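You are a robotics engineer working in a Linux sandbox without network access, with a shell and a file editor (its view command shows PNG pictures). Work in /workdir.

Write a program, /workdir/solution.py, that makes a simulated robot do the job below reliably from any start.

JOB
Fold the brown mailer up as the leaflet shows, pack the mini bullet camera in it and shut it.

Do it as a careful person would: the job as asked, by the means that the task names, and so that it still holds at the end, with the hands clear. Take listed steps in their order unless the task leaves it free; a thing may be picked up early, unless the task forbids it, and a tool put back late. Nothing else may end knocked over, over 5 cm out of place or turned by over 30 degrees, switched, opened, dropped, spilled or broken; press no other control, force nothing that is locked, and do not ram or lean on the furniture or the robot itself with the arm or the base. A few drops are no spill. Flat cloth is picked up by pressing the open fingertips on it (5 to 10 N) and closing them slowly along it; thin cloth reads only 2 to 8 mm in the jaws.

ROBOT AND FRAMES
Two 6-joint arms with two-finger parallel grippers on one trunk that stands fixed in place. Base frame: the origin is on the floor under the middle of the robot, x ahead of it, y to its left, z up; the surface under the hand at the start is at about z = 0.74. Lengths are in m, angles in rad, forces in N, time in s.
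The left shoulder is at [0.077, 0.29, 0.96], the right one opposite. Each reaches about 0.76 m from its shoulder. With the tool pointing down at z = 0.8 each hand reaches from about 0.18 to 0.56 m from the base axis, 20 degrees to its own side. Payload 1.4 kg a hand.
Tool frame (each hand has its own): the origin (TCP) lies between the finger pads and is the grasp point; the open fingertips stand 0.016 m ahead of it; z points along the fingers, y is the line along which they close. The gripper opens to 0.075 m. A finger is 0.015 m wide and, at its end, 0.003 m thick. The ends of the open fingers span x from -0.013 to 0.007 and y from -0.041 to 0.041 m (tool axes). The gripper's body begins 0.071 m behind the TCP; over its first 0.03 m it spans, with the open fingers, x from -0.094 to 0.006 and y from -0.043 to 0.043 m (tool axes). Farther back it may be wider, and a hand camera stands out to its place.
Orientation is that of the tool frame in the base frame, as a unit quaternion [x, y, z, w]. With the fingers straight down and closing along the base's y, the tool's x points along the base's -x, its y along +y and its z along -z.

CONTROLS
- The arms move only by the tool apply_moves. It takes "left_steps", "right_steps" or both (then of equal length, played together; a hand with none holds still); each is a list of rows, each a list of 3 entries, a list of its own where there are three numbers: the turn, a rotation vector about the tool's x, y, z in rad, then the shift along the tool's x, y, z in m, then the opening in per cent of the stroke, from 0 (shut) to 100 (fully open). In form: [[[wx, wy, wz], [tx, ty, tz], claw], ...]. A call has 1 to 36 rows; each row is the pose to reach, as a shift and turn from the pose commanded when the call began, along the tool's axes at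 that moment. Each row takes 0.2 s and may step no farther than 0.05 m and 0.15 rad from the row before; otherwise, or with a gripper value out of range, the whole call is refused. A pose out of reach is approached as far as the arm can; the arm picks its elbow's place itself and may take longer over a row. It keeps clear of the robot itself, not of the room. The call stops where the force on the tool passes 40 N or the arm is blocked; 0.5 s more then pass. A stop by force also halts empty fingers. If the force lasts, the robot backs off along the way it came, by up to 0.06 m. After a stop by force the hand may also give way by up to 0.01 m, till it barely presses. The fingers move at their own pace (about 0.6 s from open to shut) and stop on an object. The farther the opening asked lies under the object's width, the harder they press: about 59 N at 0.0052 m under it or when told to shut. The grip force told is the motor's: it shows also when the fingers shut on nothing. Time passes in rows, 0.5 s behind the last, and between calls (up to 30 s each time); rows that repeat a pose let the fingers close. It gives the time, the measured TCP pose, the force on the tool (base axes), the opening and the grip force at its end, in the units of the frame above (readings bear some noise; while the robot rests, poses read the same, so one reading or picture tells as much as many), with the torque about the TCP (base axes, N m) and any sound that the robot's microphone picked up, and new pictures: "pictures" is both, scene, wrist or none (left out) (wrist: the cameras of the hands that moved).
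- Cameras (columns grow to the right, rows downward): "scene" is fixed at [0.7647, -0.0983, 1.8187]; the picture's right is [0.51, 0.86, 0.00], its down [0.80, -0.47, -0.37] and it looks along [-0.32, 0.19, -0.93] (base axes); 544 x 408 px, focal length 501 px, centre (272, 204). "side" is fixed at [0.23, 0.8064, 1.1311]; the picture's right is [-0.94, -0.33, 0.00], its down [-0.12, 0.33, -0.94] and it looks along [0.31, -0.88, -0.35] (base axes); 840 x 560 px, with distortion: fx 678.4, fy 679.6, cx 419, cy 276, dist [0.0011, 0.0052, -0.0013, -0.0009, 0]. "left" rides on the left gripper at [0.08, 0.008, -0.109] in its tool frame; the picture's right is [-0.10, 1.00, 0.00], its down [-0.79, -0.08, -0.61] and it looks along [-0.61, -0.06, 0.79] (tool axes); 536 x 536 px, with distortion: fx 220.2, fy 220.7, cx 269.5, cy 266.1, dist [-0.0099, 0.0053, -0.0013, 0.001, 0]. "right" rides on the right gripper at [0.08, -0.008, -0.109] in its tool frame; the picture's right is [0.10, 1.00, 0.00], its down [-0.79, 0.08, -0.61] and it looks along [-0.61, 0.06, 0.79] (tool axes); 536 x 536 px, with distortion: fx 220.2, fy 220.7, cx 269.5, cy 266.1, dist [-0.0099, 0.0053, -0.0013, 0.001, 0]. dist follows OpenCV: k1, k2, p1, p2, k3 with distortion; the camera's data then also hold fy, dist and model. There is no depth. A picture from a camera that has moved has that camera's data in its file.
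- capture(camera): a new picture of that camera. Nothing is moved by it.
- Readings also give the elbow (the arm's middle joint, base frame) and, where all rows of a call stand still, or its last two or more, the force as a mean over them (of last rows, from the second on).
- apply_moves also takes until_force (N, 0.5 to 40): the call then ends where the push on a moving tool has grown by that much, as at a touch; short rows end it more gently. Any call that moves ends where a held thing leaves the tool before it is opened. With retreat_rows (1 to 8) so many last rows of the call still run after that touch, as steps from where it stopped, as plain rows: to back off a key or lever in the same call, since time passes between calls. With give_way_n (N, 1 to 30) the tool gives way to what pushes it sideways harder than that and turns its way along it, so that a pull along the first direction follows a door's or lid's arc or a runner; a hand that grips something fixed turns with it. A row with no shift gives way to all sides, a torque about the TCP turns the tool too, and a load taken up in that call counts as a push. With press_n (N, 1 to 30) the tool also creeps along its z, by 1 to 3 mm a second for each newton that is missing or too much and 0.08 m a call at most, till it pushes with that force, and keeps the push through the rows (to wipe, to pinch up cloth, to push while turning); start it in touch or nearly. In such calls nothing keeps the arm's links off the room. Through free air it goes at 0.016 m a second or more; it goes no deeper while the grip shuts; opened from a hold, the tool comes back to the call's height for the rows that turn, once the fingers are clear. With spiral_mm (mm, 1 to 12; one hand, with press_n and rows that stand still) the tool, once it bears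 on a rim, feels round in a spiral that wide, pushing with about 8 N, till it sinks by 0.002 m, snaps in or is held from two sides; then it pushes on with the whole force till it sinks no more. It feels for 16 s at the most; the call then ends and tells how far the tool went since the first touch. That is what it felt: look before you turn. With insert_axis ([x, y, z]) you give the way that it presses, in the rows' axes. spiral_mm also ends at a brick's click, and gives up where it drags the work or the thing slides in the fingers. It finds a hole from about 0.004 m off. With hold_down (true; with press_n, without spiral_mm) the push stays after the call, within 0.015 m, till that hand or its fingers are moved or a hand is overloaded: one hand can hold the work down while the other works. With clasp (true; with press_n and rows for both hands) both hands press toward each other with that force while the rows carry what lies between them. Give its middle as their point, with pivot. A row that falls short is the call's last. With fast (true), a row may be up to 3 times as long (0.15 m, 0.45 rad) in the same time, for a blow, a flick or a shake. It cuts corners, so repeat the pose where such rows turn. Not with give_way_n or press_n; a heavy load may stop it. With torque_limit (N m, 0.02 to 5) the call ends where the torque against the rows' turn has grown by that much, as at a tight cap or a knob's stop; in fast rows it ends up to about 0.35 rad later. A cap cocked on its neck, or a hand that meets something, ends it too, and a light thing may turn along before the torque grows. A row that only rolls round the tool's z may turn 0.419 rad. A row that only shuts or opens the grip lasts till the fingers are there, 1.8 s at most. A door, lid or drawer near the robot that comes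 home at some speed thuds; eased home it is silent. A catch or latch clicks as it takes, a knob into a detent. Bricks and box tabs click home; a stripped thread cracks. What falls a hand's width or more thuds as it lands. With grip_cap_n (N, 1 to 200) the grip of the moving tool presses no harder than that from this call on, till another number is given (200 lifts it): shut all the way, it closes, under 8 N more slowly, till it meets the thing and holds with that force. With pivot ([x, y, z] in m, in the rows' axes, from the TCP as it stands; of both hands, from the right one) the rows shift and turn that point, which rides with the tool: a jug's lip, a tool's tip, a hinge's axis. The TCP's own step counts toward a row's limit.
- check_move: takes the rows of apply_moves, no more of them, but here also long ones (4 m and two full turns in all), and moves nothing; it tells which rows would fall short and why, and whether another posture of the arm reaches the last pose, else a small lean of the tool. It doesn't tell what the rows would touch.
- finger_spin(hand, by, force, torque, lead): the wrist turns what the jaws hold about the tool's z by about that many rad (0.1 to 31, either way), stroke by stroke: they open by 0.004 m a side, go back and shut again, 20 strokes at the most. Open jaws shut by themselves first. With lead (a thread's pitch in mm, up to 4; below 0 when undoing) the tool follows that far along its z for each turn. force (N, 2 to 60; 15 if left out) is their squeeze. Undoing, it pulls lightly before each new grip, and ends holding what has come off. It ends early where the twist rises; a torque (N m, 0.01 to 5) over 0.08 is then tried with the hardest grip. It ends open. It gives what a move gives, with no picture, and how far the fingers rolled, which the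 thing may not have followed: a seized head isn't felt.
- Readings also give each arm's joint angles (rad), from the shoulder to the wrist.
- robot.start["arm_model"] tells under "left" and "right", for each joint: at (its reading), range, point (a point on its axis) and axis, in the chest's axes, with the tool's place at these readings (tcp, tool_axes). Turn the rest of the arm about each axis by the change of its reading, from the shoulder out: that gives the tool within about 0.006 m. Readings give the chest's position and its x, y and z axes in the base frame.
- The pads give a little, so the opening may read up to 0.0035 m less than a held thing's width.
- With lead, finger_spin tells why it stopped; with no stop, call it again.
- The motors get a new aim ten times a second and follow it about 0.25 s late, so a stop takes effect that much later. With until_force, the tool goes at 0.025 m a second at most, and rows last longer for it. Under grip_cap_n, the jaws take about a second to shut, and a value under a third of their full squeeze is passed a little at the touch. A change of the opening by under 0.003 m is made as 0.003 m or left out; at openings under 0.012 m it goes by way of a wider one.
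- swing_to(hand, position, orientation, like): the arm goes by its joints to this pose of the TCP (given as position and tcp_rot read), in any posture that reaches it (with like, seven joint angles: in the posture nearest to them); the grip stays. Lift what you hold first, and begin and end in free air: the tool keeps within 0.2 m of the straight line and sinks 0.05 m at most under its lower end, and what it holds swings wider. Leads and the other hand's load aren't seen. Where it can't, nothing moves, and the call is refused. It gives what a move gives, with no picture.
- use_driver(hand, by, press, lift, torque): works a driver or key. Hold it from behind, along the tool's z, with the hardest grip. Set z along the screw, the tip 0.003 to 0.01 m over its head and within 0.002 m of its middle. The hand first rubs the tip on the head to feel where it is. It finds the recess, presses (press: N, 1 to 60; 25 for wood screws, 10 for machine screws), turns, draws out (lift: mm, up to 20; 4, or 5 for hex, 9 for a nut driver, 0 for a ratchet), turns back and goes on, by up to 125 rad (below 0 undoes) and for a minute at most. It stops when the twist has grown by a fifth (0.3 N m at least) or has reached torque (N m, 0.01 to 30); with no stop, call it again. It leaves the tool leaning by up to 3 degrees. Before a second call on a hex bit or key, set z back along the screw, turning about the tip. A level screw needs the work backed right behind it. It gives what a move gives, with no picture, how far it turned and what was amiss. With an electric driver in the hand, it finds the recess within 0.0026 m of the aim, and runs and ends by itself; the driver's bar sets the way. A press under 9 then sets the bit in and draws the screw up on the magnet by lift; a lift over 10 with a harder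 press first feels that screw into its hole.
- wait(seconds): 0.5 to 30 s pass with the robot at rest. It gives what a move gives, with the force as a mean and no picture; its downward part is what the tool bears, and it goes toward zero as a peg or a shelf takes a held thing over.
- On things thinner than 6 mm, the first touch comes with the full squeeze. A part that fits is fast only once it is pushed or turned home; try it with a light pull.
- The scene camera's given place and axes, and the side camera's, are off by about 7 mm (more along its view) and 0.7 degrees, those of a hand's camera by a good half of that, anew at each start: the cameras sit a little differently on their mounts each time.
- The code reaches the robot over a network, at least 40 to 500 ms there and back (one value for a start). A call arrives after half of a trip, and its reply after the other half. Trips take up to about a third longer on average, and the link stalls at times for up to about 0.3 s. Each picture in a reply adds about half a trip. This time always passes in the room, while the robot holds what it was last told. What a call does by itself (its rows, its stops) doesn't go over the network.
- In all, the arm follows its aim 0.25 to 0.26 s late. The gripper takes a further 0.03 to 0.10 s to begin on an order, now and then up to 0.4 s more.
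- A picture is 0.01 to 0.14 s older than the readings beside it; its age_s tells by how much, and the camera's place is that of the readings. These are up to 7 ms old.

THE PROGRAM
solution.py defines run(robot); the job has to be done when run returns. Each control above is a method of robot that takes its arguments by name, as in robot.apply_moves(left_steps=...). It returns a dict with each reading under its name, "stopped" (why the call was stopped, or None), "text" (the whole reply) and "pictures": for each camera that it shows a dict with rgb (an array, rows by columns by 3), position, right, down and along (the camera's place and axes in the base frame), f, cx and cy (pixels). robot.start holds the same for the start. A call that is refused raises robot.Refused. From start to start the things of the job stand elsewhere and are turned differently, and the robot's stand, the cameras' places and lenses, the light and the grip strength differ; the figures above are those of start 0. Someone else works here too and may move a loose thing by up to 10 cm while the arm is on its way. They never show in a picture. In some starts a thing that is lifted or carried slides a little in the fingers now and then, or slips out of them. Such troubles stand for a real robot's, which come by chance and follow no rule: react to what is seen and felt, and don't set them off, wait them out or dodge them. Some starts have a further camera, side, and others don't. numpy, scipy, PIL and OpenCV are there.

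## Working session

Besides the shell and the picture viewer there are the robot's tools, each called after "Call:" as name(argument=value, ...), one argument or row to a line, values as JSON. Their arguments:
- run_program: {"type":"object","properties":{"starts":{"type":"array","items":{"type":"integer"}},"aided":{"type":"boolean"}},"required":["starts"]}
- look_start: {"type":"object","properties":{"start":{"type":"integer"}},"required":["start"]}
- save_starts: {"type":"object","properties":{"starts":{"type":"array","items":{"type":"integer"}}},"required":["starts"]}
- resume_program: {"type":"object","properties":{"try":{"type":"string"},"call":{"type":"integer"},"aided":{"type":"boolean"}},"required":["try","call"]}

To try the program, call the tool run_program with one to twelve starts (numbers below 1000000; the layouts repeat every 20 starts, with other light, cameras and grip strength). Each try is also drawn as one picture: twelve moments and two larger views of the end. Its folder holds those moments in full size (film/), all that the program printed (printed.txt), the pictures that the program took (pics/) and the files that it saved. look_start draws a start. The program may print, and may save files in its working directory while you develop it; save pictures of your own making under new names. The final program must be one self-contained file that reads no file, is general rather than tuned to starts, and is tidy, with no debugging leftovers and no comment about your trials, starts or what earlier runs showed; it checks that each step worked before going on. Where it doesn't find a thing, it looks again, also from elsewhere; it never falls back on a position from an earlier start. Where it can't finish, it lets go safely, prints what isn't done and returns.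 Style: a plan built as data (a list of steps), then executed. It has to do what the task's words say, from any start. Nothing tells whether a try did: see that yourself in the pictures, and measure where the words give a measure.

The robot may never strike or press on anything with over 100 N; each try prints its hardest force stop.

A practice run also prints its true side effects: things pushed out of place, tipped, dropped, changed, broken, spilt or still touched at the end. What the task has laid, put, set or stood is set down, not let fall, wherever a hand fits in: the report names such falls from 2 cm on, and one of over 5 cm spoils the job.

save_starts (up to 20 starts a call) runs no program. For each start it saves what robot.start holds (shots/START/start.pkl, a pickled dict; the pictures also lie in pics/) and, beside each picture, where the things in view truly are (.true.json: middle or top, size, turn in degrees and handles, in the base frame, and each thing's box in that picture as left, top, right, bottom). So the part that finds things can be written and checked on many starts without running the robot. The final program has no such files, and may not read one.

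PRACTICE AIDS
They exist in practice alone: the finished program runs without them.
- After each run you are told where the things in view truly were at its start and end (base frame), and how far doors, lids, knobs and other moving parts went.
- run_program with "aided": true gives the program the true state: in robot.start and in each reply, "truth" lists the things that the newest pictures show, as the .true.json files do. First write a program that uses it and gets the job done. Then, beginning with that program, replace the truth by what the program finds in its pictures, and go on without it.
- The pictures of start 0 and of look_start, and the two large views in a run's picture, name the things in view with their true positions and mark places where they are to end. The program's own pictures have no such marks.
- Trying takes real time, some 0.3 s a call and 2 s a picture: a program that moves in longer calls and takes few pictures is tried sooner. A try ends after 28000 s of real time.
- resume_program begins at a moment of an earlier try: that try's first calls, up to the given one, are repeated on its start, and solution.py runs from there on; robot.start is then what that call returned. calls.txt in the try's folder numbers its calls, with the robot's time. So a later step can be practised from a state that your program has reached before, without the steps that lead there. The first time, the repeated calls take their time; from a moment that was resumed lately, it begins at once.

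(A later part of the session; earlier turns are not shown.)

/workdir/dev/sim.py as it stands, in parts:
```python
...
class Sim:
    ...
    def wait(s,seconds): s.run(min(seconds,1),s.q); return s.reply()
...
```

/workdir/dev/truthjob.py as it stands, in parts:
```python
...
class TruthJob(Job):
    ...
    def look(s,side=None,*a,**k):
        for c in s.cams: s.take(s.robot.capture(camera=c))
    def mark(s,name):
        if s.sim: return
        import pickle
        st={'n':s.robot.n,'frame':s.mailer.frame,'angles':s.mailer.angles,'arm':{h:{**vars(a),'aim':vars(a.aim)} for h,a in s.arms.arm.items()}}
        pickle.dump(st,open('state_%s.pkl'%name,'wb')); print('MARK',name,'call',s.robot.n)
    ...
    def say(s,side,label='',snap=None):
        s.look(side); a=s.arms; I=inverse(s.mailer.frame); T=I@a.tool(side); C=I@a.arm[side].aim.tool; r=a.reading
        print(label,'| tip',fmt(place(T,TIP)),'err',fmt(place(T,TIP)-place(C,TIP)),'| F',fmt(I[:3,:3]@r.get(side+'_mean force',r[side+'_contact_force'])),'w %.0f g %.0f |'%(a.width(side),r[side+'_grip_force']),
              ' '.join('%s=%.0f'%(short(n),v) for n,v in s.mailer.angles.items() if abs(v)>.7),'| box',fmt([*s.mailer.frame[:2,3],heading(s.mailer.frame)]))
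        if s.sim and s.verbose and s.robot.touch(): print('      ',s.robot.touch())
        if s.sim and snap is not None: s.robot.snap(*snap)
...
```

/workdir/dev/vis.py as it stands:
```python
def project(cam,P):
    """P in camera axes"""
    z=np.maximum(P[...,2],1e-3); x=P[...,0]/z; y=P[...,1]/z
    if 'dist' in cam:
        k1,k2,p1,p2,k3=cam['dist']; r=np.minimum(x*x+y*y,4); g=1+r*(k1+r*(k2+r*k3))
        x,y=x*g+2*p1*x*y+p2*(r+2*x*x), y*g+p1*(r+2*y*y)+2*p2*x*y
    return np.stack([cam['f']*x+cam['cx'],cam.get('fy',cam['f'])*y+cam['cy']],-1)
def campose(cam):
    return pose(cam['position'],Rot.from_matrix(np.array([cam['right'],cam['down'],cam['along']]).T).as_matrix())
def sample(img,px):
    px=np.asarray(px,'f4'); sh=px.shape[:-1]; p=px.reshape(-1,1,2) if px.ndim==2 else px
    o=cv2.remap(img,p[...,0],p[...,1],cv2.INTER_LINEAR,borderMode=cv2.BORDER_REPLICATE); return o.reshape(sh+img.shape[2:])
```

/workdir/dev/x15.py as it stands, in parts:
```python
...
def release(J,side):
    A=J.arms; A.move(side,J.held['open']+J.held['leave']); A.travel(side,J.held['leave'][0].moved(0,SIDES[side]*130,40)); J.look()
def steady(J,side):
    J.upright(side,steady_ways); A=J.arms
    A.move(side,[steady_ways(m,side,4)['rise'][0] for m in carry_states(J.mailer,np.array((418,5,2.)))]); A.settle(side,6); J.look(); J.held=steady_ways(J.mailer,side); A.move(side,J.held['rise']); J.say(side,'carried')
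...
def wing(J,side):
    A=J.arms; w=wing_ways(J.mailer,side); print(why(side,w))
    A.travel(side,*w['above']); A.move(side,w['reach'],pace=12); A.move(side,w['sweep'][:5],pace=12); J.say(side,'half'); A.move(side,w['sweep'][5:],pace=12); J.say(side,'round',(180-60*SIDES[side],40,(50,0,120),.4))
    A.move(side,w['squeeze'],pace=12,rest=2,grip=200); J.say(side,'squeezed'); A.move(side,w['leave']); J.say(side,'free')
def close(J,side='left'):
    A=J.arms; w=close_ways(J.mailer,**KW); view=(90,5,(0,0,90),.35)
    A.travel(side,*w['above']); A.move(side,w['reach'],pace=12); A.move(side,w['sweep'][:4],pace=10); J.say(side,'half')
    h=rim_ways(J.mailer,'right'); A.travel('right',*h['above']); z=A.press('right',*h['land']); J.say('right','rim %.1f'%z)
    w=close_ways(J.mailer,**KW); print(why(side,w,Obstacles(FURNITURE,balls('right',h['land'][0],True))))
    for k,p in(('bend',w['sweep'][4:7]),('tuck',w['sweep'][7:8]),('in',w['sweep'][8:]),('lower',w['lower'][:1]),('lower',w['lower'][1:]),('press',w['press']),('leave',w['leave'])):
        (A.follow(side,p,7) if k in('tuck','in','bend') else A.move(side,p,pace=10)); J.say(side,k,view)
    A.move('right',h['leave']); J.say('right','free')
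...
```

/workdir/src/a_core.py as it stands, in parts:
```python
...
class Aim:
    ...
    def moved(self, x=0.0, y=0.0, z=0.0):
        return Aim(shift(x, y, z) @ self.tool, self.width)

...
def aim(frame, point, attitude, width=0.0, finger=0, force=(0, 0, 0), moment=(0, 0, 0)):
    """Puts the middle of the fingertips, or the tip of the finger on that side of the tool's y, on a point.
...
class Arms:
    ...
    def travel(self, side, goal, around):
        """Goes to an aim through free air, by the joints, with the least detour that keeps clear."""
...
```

```bash
cd /workdir && for f in truthjob.py build.py off.py mc.py h.py crop.py st.py x1.py x4.py x10.py x13.py x14.py x15.py x16.py x18.py; do echo "#### $f"; cat dev/$f; done
```

```text
#### truthjob.py
def why(side,ways,around=None):
    around=around or Obstacles(FURNITURE)
    o=[]
    for k,p in ways.items():
        Q=np.array([sum(motor_joints(side,g)) for g in p]); M=np.minimum(Q-LOWER,UPPER-Q); i,j=np.unravel_index(M.argmin(),M.shape)
        o.append('%s[%d] j%d%s %.2f r%.0f'%(k,i,j+1,'+' if UPPER[j]-Q[i,j]<Q[i,j]-LOWER[j] else '-',M[i,j],around.room(side,p)))
    return ' | '.join(o)
def short(n): return ''.join(w[0] for w in n.split())
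def fmt(v,d=0): return ' '.join('%.*f'%(d,x) for x in np.ravel(v)).replace('-0 ','0 ')
class TruthJob(Job):
    cams=['scene','side']
    def __init__(s,robot):
        s.arms=Arms(robot); s.robot=robot; s.mailer=Mailer(np.eye(4)); s.sim=type(robot).__name__=='Sim'; s.verbose=True; s.take(robot.start)
        tr=s.arms.travel; s.arms.travel=lambda side,goal,c=0:tr(side,goal,s.around(side))
        if s.sim:
            mv=s.arms.move
            def move(*a,**k):
                mv(*a,**k)
                if s.arms.reading['text']: print('   !!',s.arms.reading['text'])
            s.arms.move=move
    def take(s,r):
        for t in r['truth']:
            n=t['name'].replace('brown mailer ','')
            if n=='brown mailer': s.mailer.frame=shift(*np.multiply(t['centre'][:2],1000),TABLE_Z)@turn(z=t['yaw']+90)
            elif 'now' in t: s.mailer.angles[n]=t['now']
            elif 'camera' in n: s.item=t
    def around(s,side,mailer=None):
        return Obstacles(FURNITURE+(mailer or s.mailer).blocks(),balls(OTHER[side],s.arms.arm[OTHER[side]].aim,True),s.load)
    load=0
    def look(s,side=None,*a,**k):
        for c in s.cams: s.take(s.robot.capture(camera=c))
    def mark(s,name):
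        if s.sim: return
        import pickle
        st={'n':s.robot.n,'frame':s.mailer.frame,'angles':s.mailer.angles,'arm':{h:{**vars(a),'aim':vars(a.aim)} for h,a in s.arms.arm.items()}}
        pickle.dump(st,open('state_%s.pkl'%name,'wb')); print('MARK',name,'call',s.robot.n)
    def restore(s,st):
        s.robot.n=st['n']; s.mailer=Mailer(st['frame'],st['angles'])
        for h,a in s.arms.arm.items(): vars(a).update(st['arm'][h]); a.aim=Aim(**a.aim)
    def say(s,side,label='',snap=None):
        s.look(side); a=s.arms; I=inverse(s.mailer.frame); T=I@a.tool(side); C=I@a.arm[side].aim.tool; r=a.reading
        print(label,'| tip',fmt(place(T,TIP)),'err',fmt(place(T,TIP)-place(C,TIP)),'| F',fmt(I[:3,:3]@r.get(side+'_mean force',r[side+'_contact_force'])),'w %.0f g %.0f |'%(a.width(side),r[side+'_grip_force']),
              ' '.join('%s=%.0f'%(short(n),v) for n,v in s.mailer.angles.items() if abs(v)>.7),'| box',fmt([*s.mailer.frame[:2,3],heading(s.mailer.frame)]))
        if s.sim and s.verbose and s.robot.touch(): print('      ',s.robot.touch())
        if s.sim and snap is not None: s.robot.snap(*snap)
class Counted:
    def __init__(s,r): s.r=r; s.n=0; s.log=[]; s.J=None; s.start=r.start; s.Refused=r.Refused
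    def __getattr__(s,k):
        f=getattr(s.r,k)
        def g(**a):
            s.n+=1; o=f(**a)
            s.log.append(dict(n=s.n,k=k,a=a,o={x:y for x,y in o.items() if x!='pictures'},arm={h:dict(cmd=m.commanded,aim=vars(m.aim),off=m.offsets) for h,m in s.J.arms.arm.items()} if s.J else None))
            for w in('click','thud','crack','sound'):
                if w in o['text']: print('   HEARD',[l for l in o['text'].split('\n') if w in l]); break
            return o
        return g
DQ0={'left':np.radians([.53,-.51,1.55,-3.38,.29,1.2]),'right':np.radians([-.13,-.19,1.42,-1.93,-.68,-1.91])}
def run(robot):
    import pickle
    J=TruthJob(Counted(robot)); J.robot.J=J
    for h in SIDES: J.arms.arm[h].offsets=DQ0[h]; a=J.arms.arm[h]; a.aim=Aim(J.arms.tool(h),a.aim.width)
    if STATE: J.restore(pickle.loads(STATE))
    try: go(J)
    except (Trouble,robot.Refused) as e: print('TROUBLE',str(e)[:600])
    finally: pickle.dump(J.robot.log,open('log.pkl','wb'))
#### build.py
"""build.py exp.py [state.pkl]: makes an aided dev solution.py"""
import sys,glob,py_compile
st=open(sys.argv[2],'rb').read() if len(sys.argv)>2 else None
open('/workdir/solution.py','w').write('\n\n'.join(open(f).read() for f in sorted(glob.glob('/workdir/src/*.py'))+['/workdir/dev/truthjob.py',sys.argv[1]])+'\nSTATE=%r\n'%st)
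py_compile.compile('/workdir/solution.py',doraise=True)
#### off.py
"""off.py exp.py: runs go(J) on the stand-in"""
exec(open('/workdir/dev/h.py').read()); SETUP=((401,100,10),{}); exec(open(sys.argv[1]).read())
S,J=start(*SETUP[0],SETUP[1]); J.verbose='-v' in sys.argv
try: go(J)
except Trouble as e: print('TROUBLE',e)
if S.shots: S.sheet()
#### mc.py
"""mc.py exp.py [n]: runs go(J) on the stand-in under perception errors; prints result(J)"""
import io,contextlib,multiprocessing as mp,sys,os
os.environ['OMP_NUM_THREADS']=os.environ['OPENBLAS_NUM_THREADS']='1'
exec(open('/workdir/dev/h.py').read()); ERR=4; CASES=[{}]
def result(J): return ' '.join('%s=%.0f'%(short(n),v) for n,v in J.mailer.angles.items() if abs(v)>3)
exec(open(sys.argv[1]).read())
def one(a):
    case,i=a; globals().update(case); r=np.random.default_rng(i); e=r.uniform(-1,1,3)*[ERR,ERR,ERR/2]*(i>0)
    S,J=start(*SETUP[0],SETUP[1],err=SIMNS['pose'](np.r_[e[:2],0]/1e3,SIMNS['Rz'](r.uniform(-1.5,1.5)*(i>0))),mu=r.uniform(.7,1.2) if i else 1); J.verbose=False
    global TABLE_Z; TABLE_Z=740+e[2]; J.look()
    o=io.StringIO(); t=''
    with contextlib.redirect_stdout(o):
        try: go(J)
        except Trouble as x: t=' TROUBLE %s'%x
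    J.look(); hits={w for l in o.getvalue().split('\n') if '!!' in l for w in [l[10:]]}
    return '%s e=%s | %s%s %s'%(case or '',fmt(e),result(J),t,' HIT '+max(hits,key=len) if hits else '')
with mp.Pool(2) as p:
    for l in p.imap(one,[(c,i) for c in CASES for i in range(int(sys.argv[2]) if len(sys.argv)>2 else 4)]): print(l,flush=True)
#### h.py
"""Harness: loads src/*.py into one namespace with the stand-in."""
import sys,copy,pickle,glob,time,numpy as np
SIMNS={}; exec(open('/workdir/dev/sim.py').read(),SIMNS)
for _f in sorted(glob.glob('/workdir/src/*.py')): exec(compile(open(_f).read(),_f,'exec'),globals())
exec(open('/workdir/dev/truthjob.py').read())
def start(x,y,yaw,sets={},**kw):
    S=SIMNS['Sim'](SIMNS['pose']([x/1e3,y/1e3,.74],SIMNS['Rz'](yaw)),sets,**kw); return S,TruthJob(S)
LAY=[(401,100,10),(338,140,-38),(272,145,-11),(380,175,27),(336,168,12),(297,50,-5),(384,150,22),(422,157,32),(282,57,-18),(405,43,27),(301,111,16),(365,201,10),(325,133,-12),(249,291,-17),(415,76,-34),(379,108,-35),(341,141,-12),(399,140,35),(321,131,30),(349,166,5)]
def mailer_at(x,y,yaw,ang={}): return Mailer(shift(x,y,TABLE_Z)@turn(z=yaw)).folded(ang)
def flat(w): return [g for v in w.values() for g in v]
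def rank(side,make,around,n=3,**ch):
    R=[]
    for v in product(*ch.values()):
        p=flat(make(**dict(zip(ch,v)))); m,r=reach_margin(side,p),around.room(side,p); R.append((round(float(min(m/.15,r/15)),1),round(float(m),2),round(r),v))
    return sorted(R,key=lambda r:-r[0])[:n]
BOX={'front wall':88,'back wall':90,**{f'{h} {n}':90 for h in SIDES for n in('front ear','back ear','outer wall','wall top','inner wall')}}
def obst(m,other=None): return Obstacles(FURNITURE+m.blocks(),*([balls(*other,True)] if other else []))
def nearest(side,path,m,other=None,skip=()):
    R=[]
    for i,g in enumerate(path):
        B=balls(side,g)
        for n,(F,lo,hi) in zip(['table','stand']+list(PANELS),FURNITURE+m.blocks()):
            if n in skip: continue
            p=place(inverse(F),B[:,:3]); d=np.linalg.norm(p-np.clip(p,lo,hi),axis=1)-B[:,3]; R.append((round(d.min()),i,int(d.argmin()),n))
        if other:
            C=balls(*other,True); d=np.linalg.norm(B[:,None,:3]-C[:,:3],axis=2)-B[:,3:]-C[:,3]-10; R.append((round(d.min()),i,tuple(map(int,np.unravel_index(d.argmin(),d.shape))),'arm'))
    return sorted(R,key=lambda r:r[0])[0]
#### crop.py
"""crop.py run cam x y z half zoom idx... : crops pictures round a base point (mm)"""
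import sys,json,glob,numpy as np,cv2
run,cam=sys.argv[1:3]; P=np.array(sys.argv[3:6],float)/1e3; half=int(sys.argv[6]); zoom=float(sys.argv[7]); cols=int(sys.argv[8])
F=sorted(glob.glob(f'/workdir/runs/{run}_*/pics/*_{cam}.png')); idx=[int(i) for i in sys.argv[9:]] or range(len(F)); O=[]
for i in idx:
    j=json.load(open(F[i][:-4]+'.json')); d=P-j['position']; z=d@j['along']; u=j['cx']+j['f']*(d@j['right'])/z; v=j['cy']+j['f']*(d@j['down'])/z
    im=cv2.warpAffine(cv2.imread(F[i]),np.array([[zoom,0,(half-u)*zoom],[0,zoom,(half*.8-v)*zoom]]),(int(2*half*zoom),int(1.6*half*zoom)),flags=cv2.INTER_CUBIC)
    im=(255*(im/255.)**.75).astype('u1'); cv2.putText(im,F[i][-12:-4],(3,12),0,.4,(0,255,255)); O.append(im)
O+=[O[0]*0]*(-len(O)%min(cols,len(O))); cv2.imwrite('/workdir/dev/m.png',np.vstack([np.hstack(O[i:i+cols]) for i in range(0,len(O),cols)]))
#### st.py
"""st.py run n: resume state at call n (the next call must be a capture) -> dev/state.pkl"""
exec(open('/workdir/dev/h.py').read())
L=pickle.load(open(glob.glob(f'/workdir/runs/{sys.argv[1]}_*/log.pkl')[0],'rb')); n=int(sys.argv[2])
J=TruthJob.__new__(TruthJob); J.mailer=Mailer(np.eye(4))
for e in L:
    if e['n']<=n+2 and 'truth' in e['o']: J.take(e['o'])
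e=[e for e in L if e['n']==n+1][0]
st={'n':n,'frame':J.mailer.frame,'angles':J.mailer.angles,'arm':{h:dict(side=h,offsets=a['off'],commanded=a['cmd'],aim=a['aim'],joints=backward(h,a['aim']['tool'])-a['off'],drag=np.zeros(6)) for h,a in e['arm'].items()}}
pickle.dump(st,open('/workdir/dev/state.pkl','wb')); print(e['k'],{short(k):round(v) for k,v in J.mailer.angles.items()})
#### x1.py
def go(J):
    J.look()
    J.pinch_up('left','left back ear',6)
    J.mark('pinched')
    J.drag((350,80,42))
    J.mark('dragged')
    J.raise_back((355,30,0))
    J.mark('back')
#### x4.py
def go(J):
    J.look()
    for i in range(2): J.pinch_up('left','front wall',-40,33,(1,)); print(J.mailer.angles['front wall'])
    J.arms.travel('left',J.arms.arm['left'].aim.moved(0,100,30))
    J.hold('right',15,40)
    J.look()
    J.sweep('left',front_wall_ways(J.mailer,'left'),(90,15,(0,0,70),.4))
    J.mark('front')
    for w in('front','back'):
        J.sweep('left',ear_ways(J.mailer,'left',w),(150,50,(0,40,50),.4))
    J.arms.travel('left',J.arms.arm['left'].aim.moved(-40,130,30))
    J.let_go('right'); J.mark('leftears')
SETUP=((419,11,-6),{'left back ear':19,'back wall':70})
#### x10.py
SETUP=((422,11,-12),{'front wall':69,'back wall':58,'left back ear':20})
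def ears(J,side):
    s=SIDES[side]
    for w in('front','back'): J.sweep(side,ear_ways(J.mailer,side,w,{'front':148,'back':160}[w]))
def park(J,side):
    J.arms.travel(side,J.arms.arm[side].aim.moved(-40,SIDES[side]*130,30))
    J.let_go(OTHER[side])
def go(J):
    J.look()
    if J.sim: J.hold('right',15,40)
    J.held=hold_ways(J.mailer,'right',15,40)
    J.mailer.angles['front wall']=55
    J.sweep('left',front_wall_ways(J.mailer,'left'),None,24)
    J.sweep('left',nudge_ways(J.mailer,'left',64),None,0)
    ears(J,'left'); park(J,'left'); J.mark('leftears')
    J.hold('left',15,50); ears(J,'right'); J.sweep('right',nudge_ways(J.mailer,'right',98),None,0); park(J,'right'); J.mark('ears')
    J.upright('right'); J.mark('upright')
    J.roll('left'); J.mark('rolled')
#### x13.py
SETUP=((420,11,-9),{'front wall':88,'back wall':90,'left front ear':89,'right front ear':84,'left back ear':89,'right back ear':85,'left outer wall':90,'left wall top':90,'left inner wall':90})
def go(J):
    J.look()
    J.upright('left',steady_ways)
    J.roll('right'); J.mark('both')
#### x14.py
BOX={'front wall':88,'back wall':90,'left front ear':89,'right front ear':89,'left back ear':89,'right back ear':89,'left outer wall':90,'left wall top':90,'left inner wall':90,'right outer wall':90,'right wall top':90,'right inner wall':90}
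SETUP=((421,12,-10),BOX)
def item_frame(J): return shift(*np.multiply(J.item['centre'][:2],1000),TABLE_Z)@turn(z=J.item['yaw'])
def seat(J,side):
    A=J.arms; n=A.clicks; w=seat_ways(J.mailer,side,8)
    A.travel(side,*w['above'],90); h=A.press(side,*w['land']); J.say(side,'on %.1f'%h)
    for F in(18,27,36):
        g=seat_ways(J.mailer,side,F)['land'][0]; A.move(side,[replace(g,tool=shift(z=h)@g.tool)],rest=2); J.say(side,'F%d'%F)
        if A.clicks>=n+2: break
    A.move(side,w['leave']); J.say(side,'free')
def pack(J):
    A=J.arms; side='right'; F=item_frame(J)
    w=steady_ways(J.mailer,'left'); A.move('left',w['open']+w['leave']); A.travel('left',w['leave'][0].moved(0,130,40)); J.look()
    w=easiest(side,lambda half:item_ways(F@turn(z=half),TILT,1,-4),half=(0,180)); print(why(side,w))
    A.travel(side,*w['above'],120); A.move(side,w['reach'],pace=15); A.move(side,w['shut'],pace=100,rest=4,grip=20); J.say(side,'shut')
    A.move(side,w['lifted']); J.say(side,'lifted'); print(J.item)
    w=item_ways(J.mailer.frame@shift(-6,0,CARD+1)@turn(z=-8),TILT,1,-12,56); print(why(side,w,J.around(side)))
    J.load=45; A.travel(side,*w['lifted'],100); J.load=0; A.move(side,w['shut'],pace=12); J.say(side,'down',(200,30,(0,0,90),.5)); print(J.item)
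    A.move(side,w['reach'],rest=3); A.move(side,w['above']); A.travel(side,w['above'][0].moved(-60,-150,30)); J.say(side,'out'); print(place(inverse(J.mailer.frame),np.multiply(J.item['centre'],1000)),J.item)
TILT=25
def go(J):
    J.look()
    if J.sim: J.upright('left',steady_ways)
    seat(J,'right'); J.mark('seated')
    pack(J); J.mark('packed')
#### x15.py
BOX={'front wall':88,'back wall':90,**{f'{h} {n}':90 for h in SIDES for n in('front ear','back ear','outer wall','wall top','inner wall')}}
SETUP=((421,12,-10),BOX)
def release(J,side):
    A=J.arms; A.move(side,J.held['open']+J.held['leave']); A.travel(side,J.held['leave'][0].moved(0,SIDES[side]*130,40)); J.look()
def steady(J,side):
    J.upright(side,steady_ways); A=J.arms
    A.move(side,[steady_ways(m,side,4)['rise'][0] for m in carry_states(J.mailer,np.array((418,5,2.)))]); A.settle(side,6); J.look(); J.held=steady_ways(J.mailer,side); A.move(side,J.held['rise']); J.say(side,'carried')
def tuck(J):
    A=J.arms; side='left'; w=tuck_ways(J.mailer); print(why(side,w))
    A.travel(side,*w['above']); A.move(side,w['reach'],pace=12); A.move(side,w['shut'],pace=100,rest=3,grip=200); J.say(side,'shut')
    A.move(side,w['bend']); J.say(side,'bent',(90,10,(50,0,120),.5)); A.move(side,w['ease']); A.move(side,w['open'],rest=2); A.move(side,w['leave']); J.say(side,'free')
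def wing(J,side):
    A=J.arms; w=wing_ways(J.mailer,side); print(why(side,w))
    A.travel(side,*w['above']); A.move(side,w['reach'],pace=12); A.move(side,w['sweep'][:5],pace=12); J.say(side,'half'); A.move(side,w['sweep'][5:],pace=12); J.say(side,'round',(180-60*SIDES[side],40,(50,0,120),.4))
    A.move(side,w['squeeze'],pace=12,rest=2,grip=200); J.say(side,'squeezed'); A.move(side,w['leave']); J.say(side,'free')
def close(J,side='left'):
    A=J.arms; w=close_ways(J.mailer,**KW); view=(90,5,(0,0,90),.35)
    A.travel(side,*w['above']); A.move(side,w['reach'],pace=12); A.move(side,w['sweep'][:4],pace=10); J.say(side,'half')
    h=rim_ways(J.mailer,'right'); A.travel('right',*h['above']); z=A.press('right',*h['land']); J.say('right','rim %.1f'%z)
    w=close_ways(J.mailer,**KW); print(why(side,w,Obstacles(FURNITURE,balls('right',h['land'][0],True))))
    for k,p in(('bend',w['sweep'][4:7]),('tuck',w['sweep'][7:8]),('in',w['sweep'][8:]),('lower',w['lower'][:1]),('lower',w['lower'][1:]),('press',w['press']),('leave',w['leave'])):
        (A.follow(side,p,7) if k in('tuck','in','bend') else A.move(side,p,pace=10)); J.say(side,k,view)
    A.move('right',h['leave']); J.say('right','free')
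KW={}
def go(J):
    if J.sim: J.robot.m.body('floor').mass+=.06
    J.look(); A=J.arms
    steady(J,'right'); tuck(J); J.mark('tuck'); wing(J,'left'); A.travel('left',A.arm['left'].aim.moved(-60,60,40)); release(J,'right'); J.mark('wing1')
    steady(J,'left'); wing(J,'right'); A.travel('right',A.arm['right'].aim.moved(-60,-60,40)); release(J,'left'); J.mark('wings')
    close(J)
#### x16.py
exec(open('/workdir/dev/x15.py').read())
SETUP=((417,5,2),{**BOX,'tuck flap':55,'left lid wing':93,'right lid wing':93,'lid':-4})
def go(J):
    if J.sim:
        m=J.robot.m; m.body('floor').mass+=MASS
        for n in('A','B'): m.geom('left finger'+n).friction[0]=MU
    J.look(); close(J)
MASS=.06; MU=.55
CASES=[{'MASS':.06,'MU':.55},{'MASS':.03,'MU':.45},{'MASS':.15,'MU':.8}]; ERR=3
def result(J): return 'l=%.0f tf=%.0f '%(J.mailer.angles['lid'],J.mailer.angles['tuck flap'])+fmt(J.mailer.frame[:2,3])
#### x18.py
def go(J): J.look(); close(J); J.robot.wait(seconds=20); J.say('left','later')
```

```bash
cd /workdir && cat dev/sim.py; cat dev/a4.py; cat dev/a5.py
```

```text
"""Offline stand-in for the robot and the mailer, built from measurements."""
import numpy as np, mujoco, cv2, pickle
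exec(open('/workdir/dev/lib.py').read())
TH=2.8
def panels():
    P=[('floor',None,None,None,0,[(-54,-93.3),(54,-93.3),(54,93.3),(-54,93.3)]),
       ('front wall','floor',(-54,0),(0,1),180,[(-54,-90),(-54,90),(-112,90),(-112,-90)]),
       ('back wall','floor',(54,0),(0,-1),180,[(54,-90),(54,90),(112,90),(112,-90)]),
       ('lid','back wall',(112,0),(0,-1),164,[(112,-82),(112,82),(216.6,82),(216.6,-82)]),
       ('tuck flap','lid',(216.6,0),(0,-1),156,[(216.6,78),(250,77),(262,72),(267.5,60),(267.5,-60),(262,-72),(250,-77),(216.6,-78)])]
    for n,s in(('left',1),('right',-1)):
        m=lambda L:[(u,v*s) for u,v in L]
        for e,t in(('front',-1),('back',1)):
            P.append((f'{n} {e} ear',e+' wall',(83*t,90*s),(s,0),53,m([(57*t,90),(110*t,90),(110*t,113),(95*t,138),(60*t,138),(57*t,135)])))
        P+=[(n+' outer wall','floor',(0,93.3*s),(s,0),110,m([(-55,93.3),(55,93.3),(55,151.3),(-55,151.3)])),
            (n+' wall top',n+' outer wall',(0,151.3*s),(s,0),102,m([(-51.4,151.3),(51.4,151.3),(51.4,158),(-51.4,158)])),
            (n+' inner wall',n+' wall top',(0,158*s),(s,0),102,m([(-51,158),(51,158),(48,213),(-48,213)])),
            (n+' lid wing','lid',(162,82*s),(s,0),96,m([(114,82),(120,101),(136,119),(160,131),(193,131),(210,82)]))]
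    return P
PAN=panels()
def f(v): return ' '.join('%.6g'%x for x in np.ravel(v))
ITEM=[.43,-.43,0]
def build(B,mu,thick):
    A=[];ch={}
    for p in PAN: ch.setdefault(p[1],[]).append(p)
    def body(p):
        n,par,piv,ax,L,poly=p; V=[(u/1e3,v/1e3,z/1e3) for u,v in poly for z in(0,TH)]
        A.append(f'<mesh name="{n}" vertex="{f(V)}"/>')
        j='<freejoint/>' if par is None else f'<joint name="{n}" pos="{f([piv[0]/1e3,piv[1]/1e3,TH/2e3])}" axis="{f([*ax,0])}" range="-3.1 3.1" stiffness="1" damping="{.00004*L}" armature="2e-5"/>'
        at='' if par else f'pos="{f(B[:3,3])}" quat="{f(np.roll(Rot.from_matrix(B[:3,:3]).as_quat(),1))}"'
        return f'<body name="{n}" {at}>{j}<geom name="{n}" type="mesh" mesh="{n}" density="170" rgba=".8 .6 .35 1"/>'+''.join(body(c) for c in ch.get(n,[]))+'</body>'
    V=[(a*x,y,b*z) for y in(-.046,.046) for a in(1,-1) for b in(1,-1) for x,z in((.021,.009),(.0175,.0175),(.009,.021))]; A.append(f'<mesh name="item" vertex="{f(V)}"/>')
    item=f'<body name="item" pos="{ITEM[0]} {ITEM[1]} .7645" euler="0 0 {np.radians(ITEM[2])}"><freejoint/><geom name="item" type="mesh" mesh="item" mass=".09" rgba="1 1 1 1"/></body>'
    box=body(PAN[0])+item; arms='';act='';eq=''
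    for s in(1,-1):
        V=[(x,s*y,z) for x,z,t in[(.005,.016,.003),(-.009,.016,.003),(-.06,-.071,thick),(.006,-.071,thick)] for y in(0,t)]
        A.append(f'<mesh name="fin{s}" vertex="{f(V)}"/>')
    for h in('left','right'):
        P,Ax,T0=CH[h]; x=''; b=2 if h=='left' else 4
        G=f'contype="{b}" conaffinity="{7-b}" rgba=".3 .3 .35 1" mass="0"'
        geo=['',f'<geom type="capsule" size=".035" fromto="{f([*P[1],*P[2]])}" {G}/>',f'<geom type="capsule" size=".03" fromto="{f([*(P[2]+[.03,0,.06]),*P[3]])}" {G}/>',f'<geom type="capsule" size=".033" fromto="{f([*P[3],*(P[4]-[.02,0,0])])}" {G}/><geom name="{h} wristmotor" type="cylinder" size=".034" fromto="{f([*(P[5]*[1,1,0]+[.035,0,P[4][2]]),*(P[5]*[1,1,0]+[.102,0,P[4][2]])])}" {G}/>','','']
        for j in range(6):
            x+=f'<body name="{h}{j}" gravcomp="1"><inertial pos="{f(P[min(j+1,5)] if j<5 else P[5]-[0,0,.04])}" mass="{[.2,1.2,.9,.45,.35,.5][j]}" diaginertia=".001 .001 .001"/><joint name="{h}{j}" pos="{f(P[j])}" axis="{f(Ax[j])}" ref="{ZERO[j]}" armature="{.032 if j<3 else .0018}" frictionloss="{BAND[j]*KP[j]}" solreffriction=".004 1" solimpfriction=".999 .9999 .001"/>'+geo[j]
            act+=f'<position joint="{h}{j}" kp="{KP[j]}" kv="{5 if j<3 else 1}"/>'
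        x+=f'<body name="{h} hand" pos="{f(T0[:3,3])}" quat="0 0 1 0"><geom name="{h} body" type="box" pos="-.044 0 -.086" size=".05 .043 .015" {G}/><geom name="{h} body2" type="box" pos="-.044 0 -.095" size=".025 .055 .008" {G}/><geom name="{h} motor" type="cylinder" size=".034" fromto="-.044 0 -.1 -.044 0 -.16" {G}/><geom name="{h} stalk" type="capsule" size=".006" fromto="-.02 0 -.12 .08 0 -.12" {G}/><geom name="{h} cam" type="sphere" size=".018" pos=".088 0 -.118" {G}/>'
        for s in(1,-1):
            x+=f'<body gravcomp="1"><inertial pos="0 0 0" mass=".05" diaginertia="1e-5 1e-5 1e-5"/><joint name="{h}f{s}" type="slide" axis="0 {s} 0" range="0 .0375" armature=".5"/><geom name="{h} finger{"A" if s>0 else "B"}" type="mesh" mesh="fin{s}" priority="1" solimp=".9995 .9999 .0002" friction="{mu}" {G}/></body>'
        arms+=x+'</body>'*7
        act+=f'<position joint="{h}f1" kp="45000" kv="300" forcerange="-118 118"/>'; eq+=f'<joint joint1="{h}f1" joint2="{h}f-1" solref=".004 1"/>'
    return f'''<mujoco><compiler angle="radian"/><option timestep=".001" integrator="implicitfast" cone="elliptic" impratio="10"><flag multiccd="enable"/></option>
<default><geom friction=".35" solref=".004 1" solimp=".98 .999 .0005" contype="1" conaffinity="7"/></default><asset>{''.join(A)}</asset>
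<worldbody><geom name="table" type="plane" pos="0 0 .74" size="2 2 .1" friction=".5" rgba=".9 .9 .85 1"/><geom name="platform" type="box" pos="0 0 .855" size=".16 .45 .035" contype="1" conaffinity="1" rgba=".2 .2 .2 1"/>{box}{arms}</worldbody><actuator>{act}</actuator><equality>{eq}</equality></mujoco>'''
class Sim:
    class Refused(Exception): pass
    def __init__(s,B,sets={},mu=.8,keep=.63,k=3.2,thick=.006,err=np.eye(4)):
        s.m=m=mujoco.MjModel.from_xml_string(build(B,mu,thick)); s.d=d=mujoco.MjData(m); s.keep=keep; s.err=err
        s.names=[p[0] for p in PAN[1:]]; s.j=np.array([m.joint(n).id for n in s.names]); s.a=m.jnt_qposadr[s.j]; s.k=np.array([p[4] for p in PAN[1:]])*k/1e3
        x=np.radians([sets.get(n,0) for n in s.names]); d.qpos[s.a]=x; s.rest=x/1.12; s.anch=x+s.rest*.04
        m.jnt_stiffness[s.j]=4*s.k; s.top=np.where(np.abs(x)>.01,np.abs(x)/keep+.3,0); s.cmd={}; s.q={}; s.claw={}; s.cap={}; s.shots=[]; s.lock={}
        s.qa={h:[m.joint(f'{h}{j}').qposadr[0] for j in range(6)] for h in CH}
        for i,h in enumerate(CH):
            s.q[h]=np.array([.3,.265,1.524,1.347,1.559,.3]); s.cmd[h]=fk(h,s.q[h]); d.qpos[s.qa[h]]=s.q[h]; d.ctrl[7*i:7*i+7]=[*s.q[h],.0375]; s.claw[h]=100; s.cap[h]=59
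            for t in(1,-1): d.joint(f'{h}f{t}').qpos=.0375
        s.run(.3,{h:s.q[h] for h in CH}); s.start=s.reply()
    def run(s,t,goal):
        m,d=s.m,s.d; n=int(round(t/.005)); y=np.radians(17.2)
        for i in range(n):
            for k,h in enumerate(CH):
                q=s.q[h]+(goal[h]-s.q[h])*(i+1)/n; d.ctrl[7*k:7*k+6]+=(q-d.ctrl[7*k:7*k+6])*.05
                v=.0002 if s.cap[h]<59 else .0003; c=d.ctrl[7*k+6]; now=d.joint(h+'f1').qpos[0]
                d.ctrl[7*k+6]=max(c+np.clip((s.claw[h]*.000375 if s.claw[h]>0 else -.003)-c,-v,v),now-s.cap[h]*2/45000)
            x=d.qpos[s.a]; s.rest=np.minimum(np.maximum(s.rest,s.keep*(x-y)/1.12),np.maximum((x+1.07*y)/.88,x+y)); b=np.abs(s.rest)*.04+1e-4
            s.top=np.maximum(s.top,np.maximum(np.abs(x),y)); m.jnt_stiffness[s.j]=4*s.k*y/(s.top-s.keep*(s.top-y)/1.12+.12*s.keep*(s.top-y)/1.12)*np.interp(s.top,(y,2.2),(1,.6))
            s.anch=np.clip(s.anch,x-b,x+b); m.qpos_spring[s.a]=(s.rest+3*s.anch)/4
            for h in CH:
                ids=[s.names.index(f'{h} {n}') for n in('outer wall','wall top','inner wall')]; a=x[ids]
                e=np.array([93.3,1.4])+sum(L*np.array([np.cos(t),np.sin(t)]) for L,t in zip((58,6.7,55),np.cumsum(a)))
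                if abs(e[0]-86.6)<2 and e[1]<6 and h not in s.lock: s.lock[h]=1; s.heard='heard: click, click '
                if h in s.lock: m.qpos_spring[s.a[ids]]=np.pi/2; m.jnt_stiffness[s.j[ids]]=10
            mujoco.mj_step(m,d,5)
        s.q=dict(goal)
    def apply_moves(s,left_steps=None,right_steps=None,grip_cap_n=None,pictures=None):
        S={h:r for h,r in(('left',left_steps),('right',right_steps)) if r}; C=dict(s.cmd)
        for h in S:
            if grip_cap_n: s.cap[h]=min(59,grip_cap_n)
        for i in range(len(next(iter(S.values())))):
            g=dict(s.q)
            for h in S:
                w,t,c=S[h][i]; s.cmd[h]=C[h]@pose(t,rv(w)); g[h]=ik(h,s.cmd[h],s.q[h]); s.claw[h]=c
            s.run(.2,g); s.watch()
        s.run(.7,s.q); return s.reply()
    bad=(); heard=''
    def watch(s):
        for a,b,F,p in s.contacts():
            if any(k in a+b for k in('body','motor','stalk','cam','platform','?')) or(a[:4]!=b[:4] and 'finger' in a and 'finger' in b): s.bad=tuple({*s.bad,a+'/'+b})
    def contacts(s):
        o=[];F=np.zeros(6)
        for i,c in enumerate(s.d.contact):
            mujoco.mj_contactForce(s.m,s.d,i,F)
            if F[0]>.02: o.append((s.m.geom(c.geom1).name or '?',s.m.geom(c.geom2).name or '?',c.frame.reshape(3,3).T@F[:3],c.pos.copy()))
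        return o
    def box(s): b=s.d.body('floor'); return pose(b.xpos,b.xmat.reshape(3,3))
    def touch(s):
        I=inv(s.box()); D={}
        for a,b,F,p in s.contacts():
            if a=='table' and 'finger' not in b: continue
            D.setdefault((a,b),[]).append((F,p))
        sh=lambda n:''.join(w[0] for w in n.split())+(n[-1] if 'finger' in n else '')
        return '; '.join('%s>%s @%s F%s'%(sh(a),sh(b),f(np.round(ap(I,np.mean([p for F,p in v],0))*1e3)),f(np.round(I[:3,:3]@sum(F for F,p in v),1)+0)) for(a,b),v in D.items())
    def reply(s):
        r={'t':s.d.time,'stopped':None,'text':'','pictures':{}}
        for k,h in enumerate(CH):
            q=s.d.qpos[s.qa[h]]; T,J=fk(h,q,True); F=-np.linalg.solve(J.T,KP*(s.q[h]-q))
            r.update({h+'_position':T[:3,3],h+'_tcp_rot':Rot.from_matrix(T[:3,:3]).as_quat(),h+'_joint angles':np.insert(q,2,0),h+'_width':2*s.d.joint(h+'f1').qpos[0],h+'_grip_force':max(0,-s.d.actuator_force[7*k+6]/2),h+'_contact_force':F[:3],h+'_ft_torque':F[3:]})
        B=s.box()@s.err; r['truth']=[{'name':'brown mailer','centre':B[:3,3],'yaw':np.degrees(np.arctan2(B[1,0],B[0,0]))-90}]+[{'name':n,'now':np.degrees(s.d.qpos[a])} for n,a in zip(s.names,s.a)]
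        b=s.d.body('item'); r['truth'].append({'name':'mini bullet camera','centre':b.xpos.copy(),'yaw':np.degrees(np.arctan2(b.xmat[3],b.xmat[0])),'tilt':np.degrees(np.arccos(min(1,b.xmat[8])))})
        if s.bad: r['text']='HIT '+' '.join(s.bad); s.bad=()
        r['text']=s.heard+r['text']; s.heard=''
        return r
    def swing_to(s,hand,position,orientation,like=None):
        s.cmd[hand]=pose(position,Rot.from_quat(orientation).as_matrix()); s.run(.6,{**s.q,hand:ik(hand,s.cmd[hand],s.q[hand])}); s.run(.5,s.q); return s.reply()
    def capture(s,camera): return s.reply()
    def wait(s,seconds): s.run(min(seconds,1),s.q); return s.reply()
    def snap(s,az=200,el=25,at=(0,0,60),span=.42,n=300):
        B=s.box(); c=ap(B,np.array(at)/1e3); a,e=np.radians([az,el]); back=B[:3,:3]@[np.cos(a)*np.cos(e),np.sin(a)*np.cos(e),np.sin(e)]; D=1.5
        r=np.cross([0,0,1],back); r/=np.linalg.norm(r); dn=np.cross(r,back); g=(np.arange(n)-n/2)/n*span/D; X,Y=np.meshgrid(g,g)
        V=(-back+X[...,None]*r+Y[...,None]*dn).reshape(-1,3); ids=np.zeros(n*n,'i4'); dist=np.zeros(n*n); N=np.zeros(n*n*3)
        s.m.geom_group[s.m.geom('platform').id]=1
        mujoco.mj_multiRay(s.m,s.d,c+back*D,V.ravel(),np.array([1,0,0,0,0,0],'u1'),1,-1,ids,dist,N,n*n,10.)
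        im=s.m.geom_rgba[ids,:3]*(.55+.45*np.abs(N.reshape(-1,3)@(.5*back+[0,0,.6]+.3*r)))[:,None]; im[ids<0]=1; im=im.reshape(n,n,3); I=ids.reshape(n,n)
        im[(I!=np.roll(I,1,0))|(I!=np.roll(I,1,1))]*=.4; s.shots.append((np.clip(im,0,1)*255).astype('u1')[...,::-1])
    def sheet(s,cols=4):
        S=s.shots+[s.shots[0]*0]*(-len(s.shots)%min(cols,len(s.shots))); cv2.imwrite('/workdir/dev/m.png',np.vstack([np.hstack(S[i:i+cols]) for i in range(0,len(S),cols)]))
import sys; sys.path.insert(0,'/workdir/dev')
from lib import *
exec(open('/workdir/dev/vis.py').read())
from scipy.optimize import least_squares
half=np.array([(-101,0),(-104,7),(-112,10),(-112,90),(-110,90),(-110,113),(-95,137.5),(-60,137.5),(-57,135),(-57,125),(-55,125),(-55,140),(-55,151),(-50.5,152),(-47,213),(47,213),(50.5,152),(55,151),(55,125),(57,125),(57,135),(60,137.5),(95,137.5),(110,113),(112,90),(118,100),(135,118),(160,131),(193,131),(210,83),(217,82),(217,78),(250,77),(262,72),(267,60),(267,0)])/1000
poly=np.vstack([half,half[::-1][1:-1]*[1,-1]])
def edgepts(poly,ds=.004):
    P=[];N=[]
    for a,b in zip(poly,np.roll(poly,-1,0)):
        L=np.linalg.norm(b-a)
        if L<.012: continue
        for t in np.arange(.003,L-.003,ds): P.append(a+(b-a)*t/L); N.append(np.array([-(b-a)[1],(b-a)[0]])/L)
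    return np.c_[P,np.full(len(P),.0028)],np.c_[N,np.zeros(len(P))]
EP,EN=edgepts(poly)
def feat(rgb):
    f=cv2.GaussianBlur(rgb.astype('f4'),(0,0),.7)+8; return np.log(f[...,0]/f[...,2]),f.mean(2)
def fit(cam,X,radii=(25,15,8,4,3),EP=EP,EN=EN):
    ch,lum=feat(cam['rgb']); H,W=ch.shape
    dark=cv2.dilate((cv2.morphologyEx((lum<70).astype('u1'),cv2.MORPH_OPEN,np.ones((5,5)))),np.ones((7,7)))
    for R in radii:
        p=project(cam,ap(X,EP)); t=project(cam,ap(X,EP+np.cross(EN,[0,0,1])*.001))-p; n=project(cam,ap(X,EP+EN*.001))-p
        nn=np.c_[t[:,1],-t[:,0]]; nn/=np.linalg.norm(nn,axis=1)[:,None]; nn*=np.sign((nn*n).sum(1))[:,None]
        s=np.arange(-R-2,R+2.01,.5); Q=p[:,None]+s[:,None]*nn[:,None]
        c=sample(ch,Q); g=c[:,:-4]-c[:,4:]; g[sample(dark.astype('f4'),Q)[:,2:-2]>0]=0
        k=g[:,1:-1].argmax(1)+1; i=np.arange(len(k)); a,b_,c_=g[i,k-1],g[i,k],g[i,k+1]
        d=s[2:-2][k]+.25*(a-c_)/np.minimum(a-2*b_+c_,-1e-6).clip(None,-1e-6)
        ok=(b_>.06)&(p[:,0]>3)&(p[:,0]<W-4)&(p[:,1]>3)&(p[:,1]<H-4)&(np.abs(d)<R)
        q=p+d[:,None]*nn
        f=lambda x:np.r_[((project(cam,ap(pose(x[:3],rv(x[3:]))@X,EP[ok]))-q[ok])*nn[ok]).sum(1),x*[20,20,20,5,5,5]]
        r=least_squares(f,np.zeros(6),loss='cauchy',f_scale=max(R/5,.6)); X=pose(r.x[:3],rv(r.x[3:]))@X
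    return X,ok.sum(),np.median(np.abs(r.fun[:-6]))
if __name__=='__main__':
  acc=0;wt=0;out=[]
  U,V=np.meshgrid(np.linspace(.28,-.12,1201),np.linspace(.23,-.23,1381),indexing='ij'); G=np.stack([U,V,U*0+.0028],-1)
  for s in (0,4):
    st,L=pickle.load(open(f'runs/004_start{s}/log.pkl','rb'))
    t=[t for t in st['truth'] if t['name']=='brown mailer'][0]; B=pose([*t['centre'][:2],TABLE],Rz(t['yaw']+90))
    for h,prev,T,r in L:
        if h not in r.get('pictures',{}): continue
        cam=r['pictures'][h]; C=campose(cam); X,n,e=fit(cam,inv(C)@B)
        Ct=B@inv(X); Tr=fk(h,joints(r,h)); Tt=Ct@inv(C)@Tr; D=inv(Tr)@Tt
        print(s,h,n,'%.2f'%e,'dp',np.round((Tt[:3,3]-Tr[:3,3])*1000,1),'tool',np.round(D[:3,3]*1000,1),np.round(np.degrees(rlog(D[:3,:3])),1))
        if e<.45 and n>100:
            out.append((s,h,r,B,X))
            Pc=ap(X,G); px=project(cam,Pc); im=sample(cam['rgb'].astype('f4'),px)
            ch,lum=feat(cam['rgb']); ok=sample(cv2.erode((cv2.morphologyEx((lum>70).astype('u1'),cv2.MORPH_CLOSE,np.ones((7,7)))),np.ones((9,9))).astype('f4'),px)
            w=ok*((px>2)&(px<533)).all(-1)*(Pc[...,2]>.02)*(abs(inv(X)[2,3])/np.linalg.norm(Pc,axis=-1)**3)**3
            acc=acc+im*w[...,None]; wt=wt+w
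  pickle.dump(out,open('dev/fits.pkl','wb'))
  im=(acc/(wt[...,None]+1e-9)).clip(0,255).astype('u1'); cv2.imwrite('dev/ortho.png',im[...,::-1])
import sys; sys.path.insert(0,'/workdir/dev')
from a4 import *
F=pickle.load(open('dev/fits.pkl','rb'))
for s in(0,4):
  st,L=pickle.load(open(f'runs/004_start{s}/log.pkl','rb'))
  for h in('left','right'):
    D=[f for f in F if f[0]==s and f[1]==h]
    Ms=[inv(pose(r[h+'_position'],Rot.from_quat(r[h+'_tcp_rot']).as_matrix()))@campose(r['pictures'][h]) for _,_,r,B,X in D]
    M=Ms[0]; print(s,h,len(D),M[:3,3],np.std([m[:3,3] for m in Ms],0))
    Rd=[campose(r['pictures'][h])@inv(M) for _,_,r,B,X in D]
    Q=[ik(h,T,joints(d[2],h)) for T,d in zip(Rd,D)]
    def res(x):
        o=[]
        for q,(_,_,r,B,X) in zip(Q,D):
            T=fk(h,q+x[:6]); Tt=B@pose([*x[12:14],0],rv([0,0,x[14]]))@inv(X)@inv(M@pose(x[6:9],rv(x[9:12])))
            o.append(np.r_[(Tt[:3,3]-T[:3,3])*1000,np.degrees(rlog(Tt[:3,:3]@T[:3,:3].T))*3])
        return np.r_[np.ravel(o),x[:6]/.03,x[6:9]/.003,x[9:12]/.005,x[12:14]/.0004,x[14]/.005]
    r=least_squares(res,np.zeros(15),loss='soft_l1'); print(' dq',np.degrees(r.x[:6]).round(2),'cam',(r.x[6:9]*1000).round(1),np.degrees(r.x[9:12]).round(2),r.x[12:]); R=r.fun[:-15].reshape(-1,6)/[1,1,1,3,3,3]; print(' rms',R.std(0).round(2))
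    if h=='left' and s==0: print(R.round(1))
```

```bash
cd /workdir && cat > dev/x19.py <<'EOF'
def go(J):
    J.look(); A=J.arms
    steady(J,'left'); wing(J,'right'); A.travel('right',A.arm['right'].aim.moved(-60,-60,40)); release(J,'left'); J.mark('wings')
    close(J); A.travel('left',A.arm['left'].aim.moved(-60,100,40)); A.travel('right',A.arm['right'].aim.moved(-60,-60,40)); J.robot.wait(seconds=20); J.say('left','later')
EOF
cat dev/x15.py dev/x19.py > /tmp/x.py; python3 dev/build.py /tmp/x.py runs/051_start0/state_wing1.pkl
```

```text
(no output)
```

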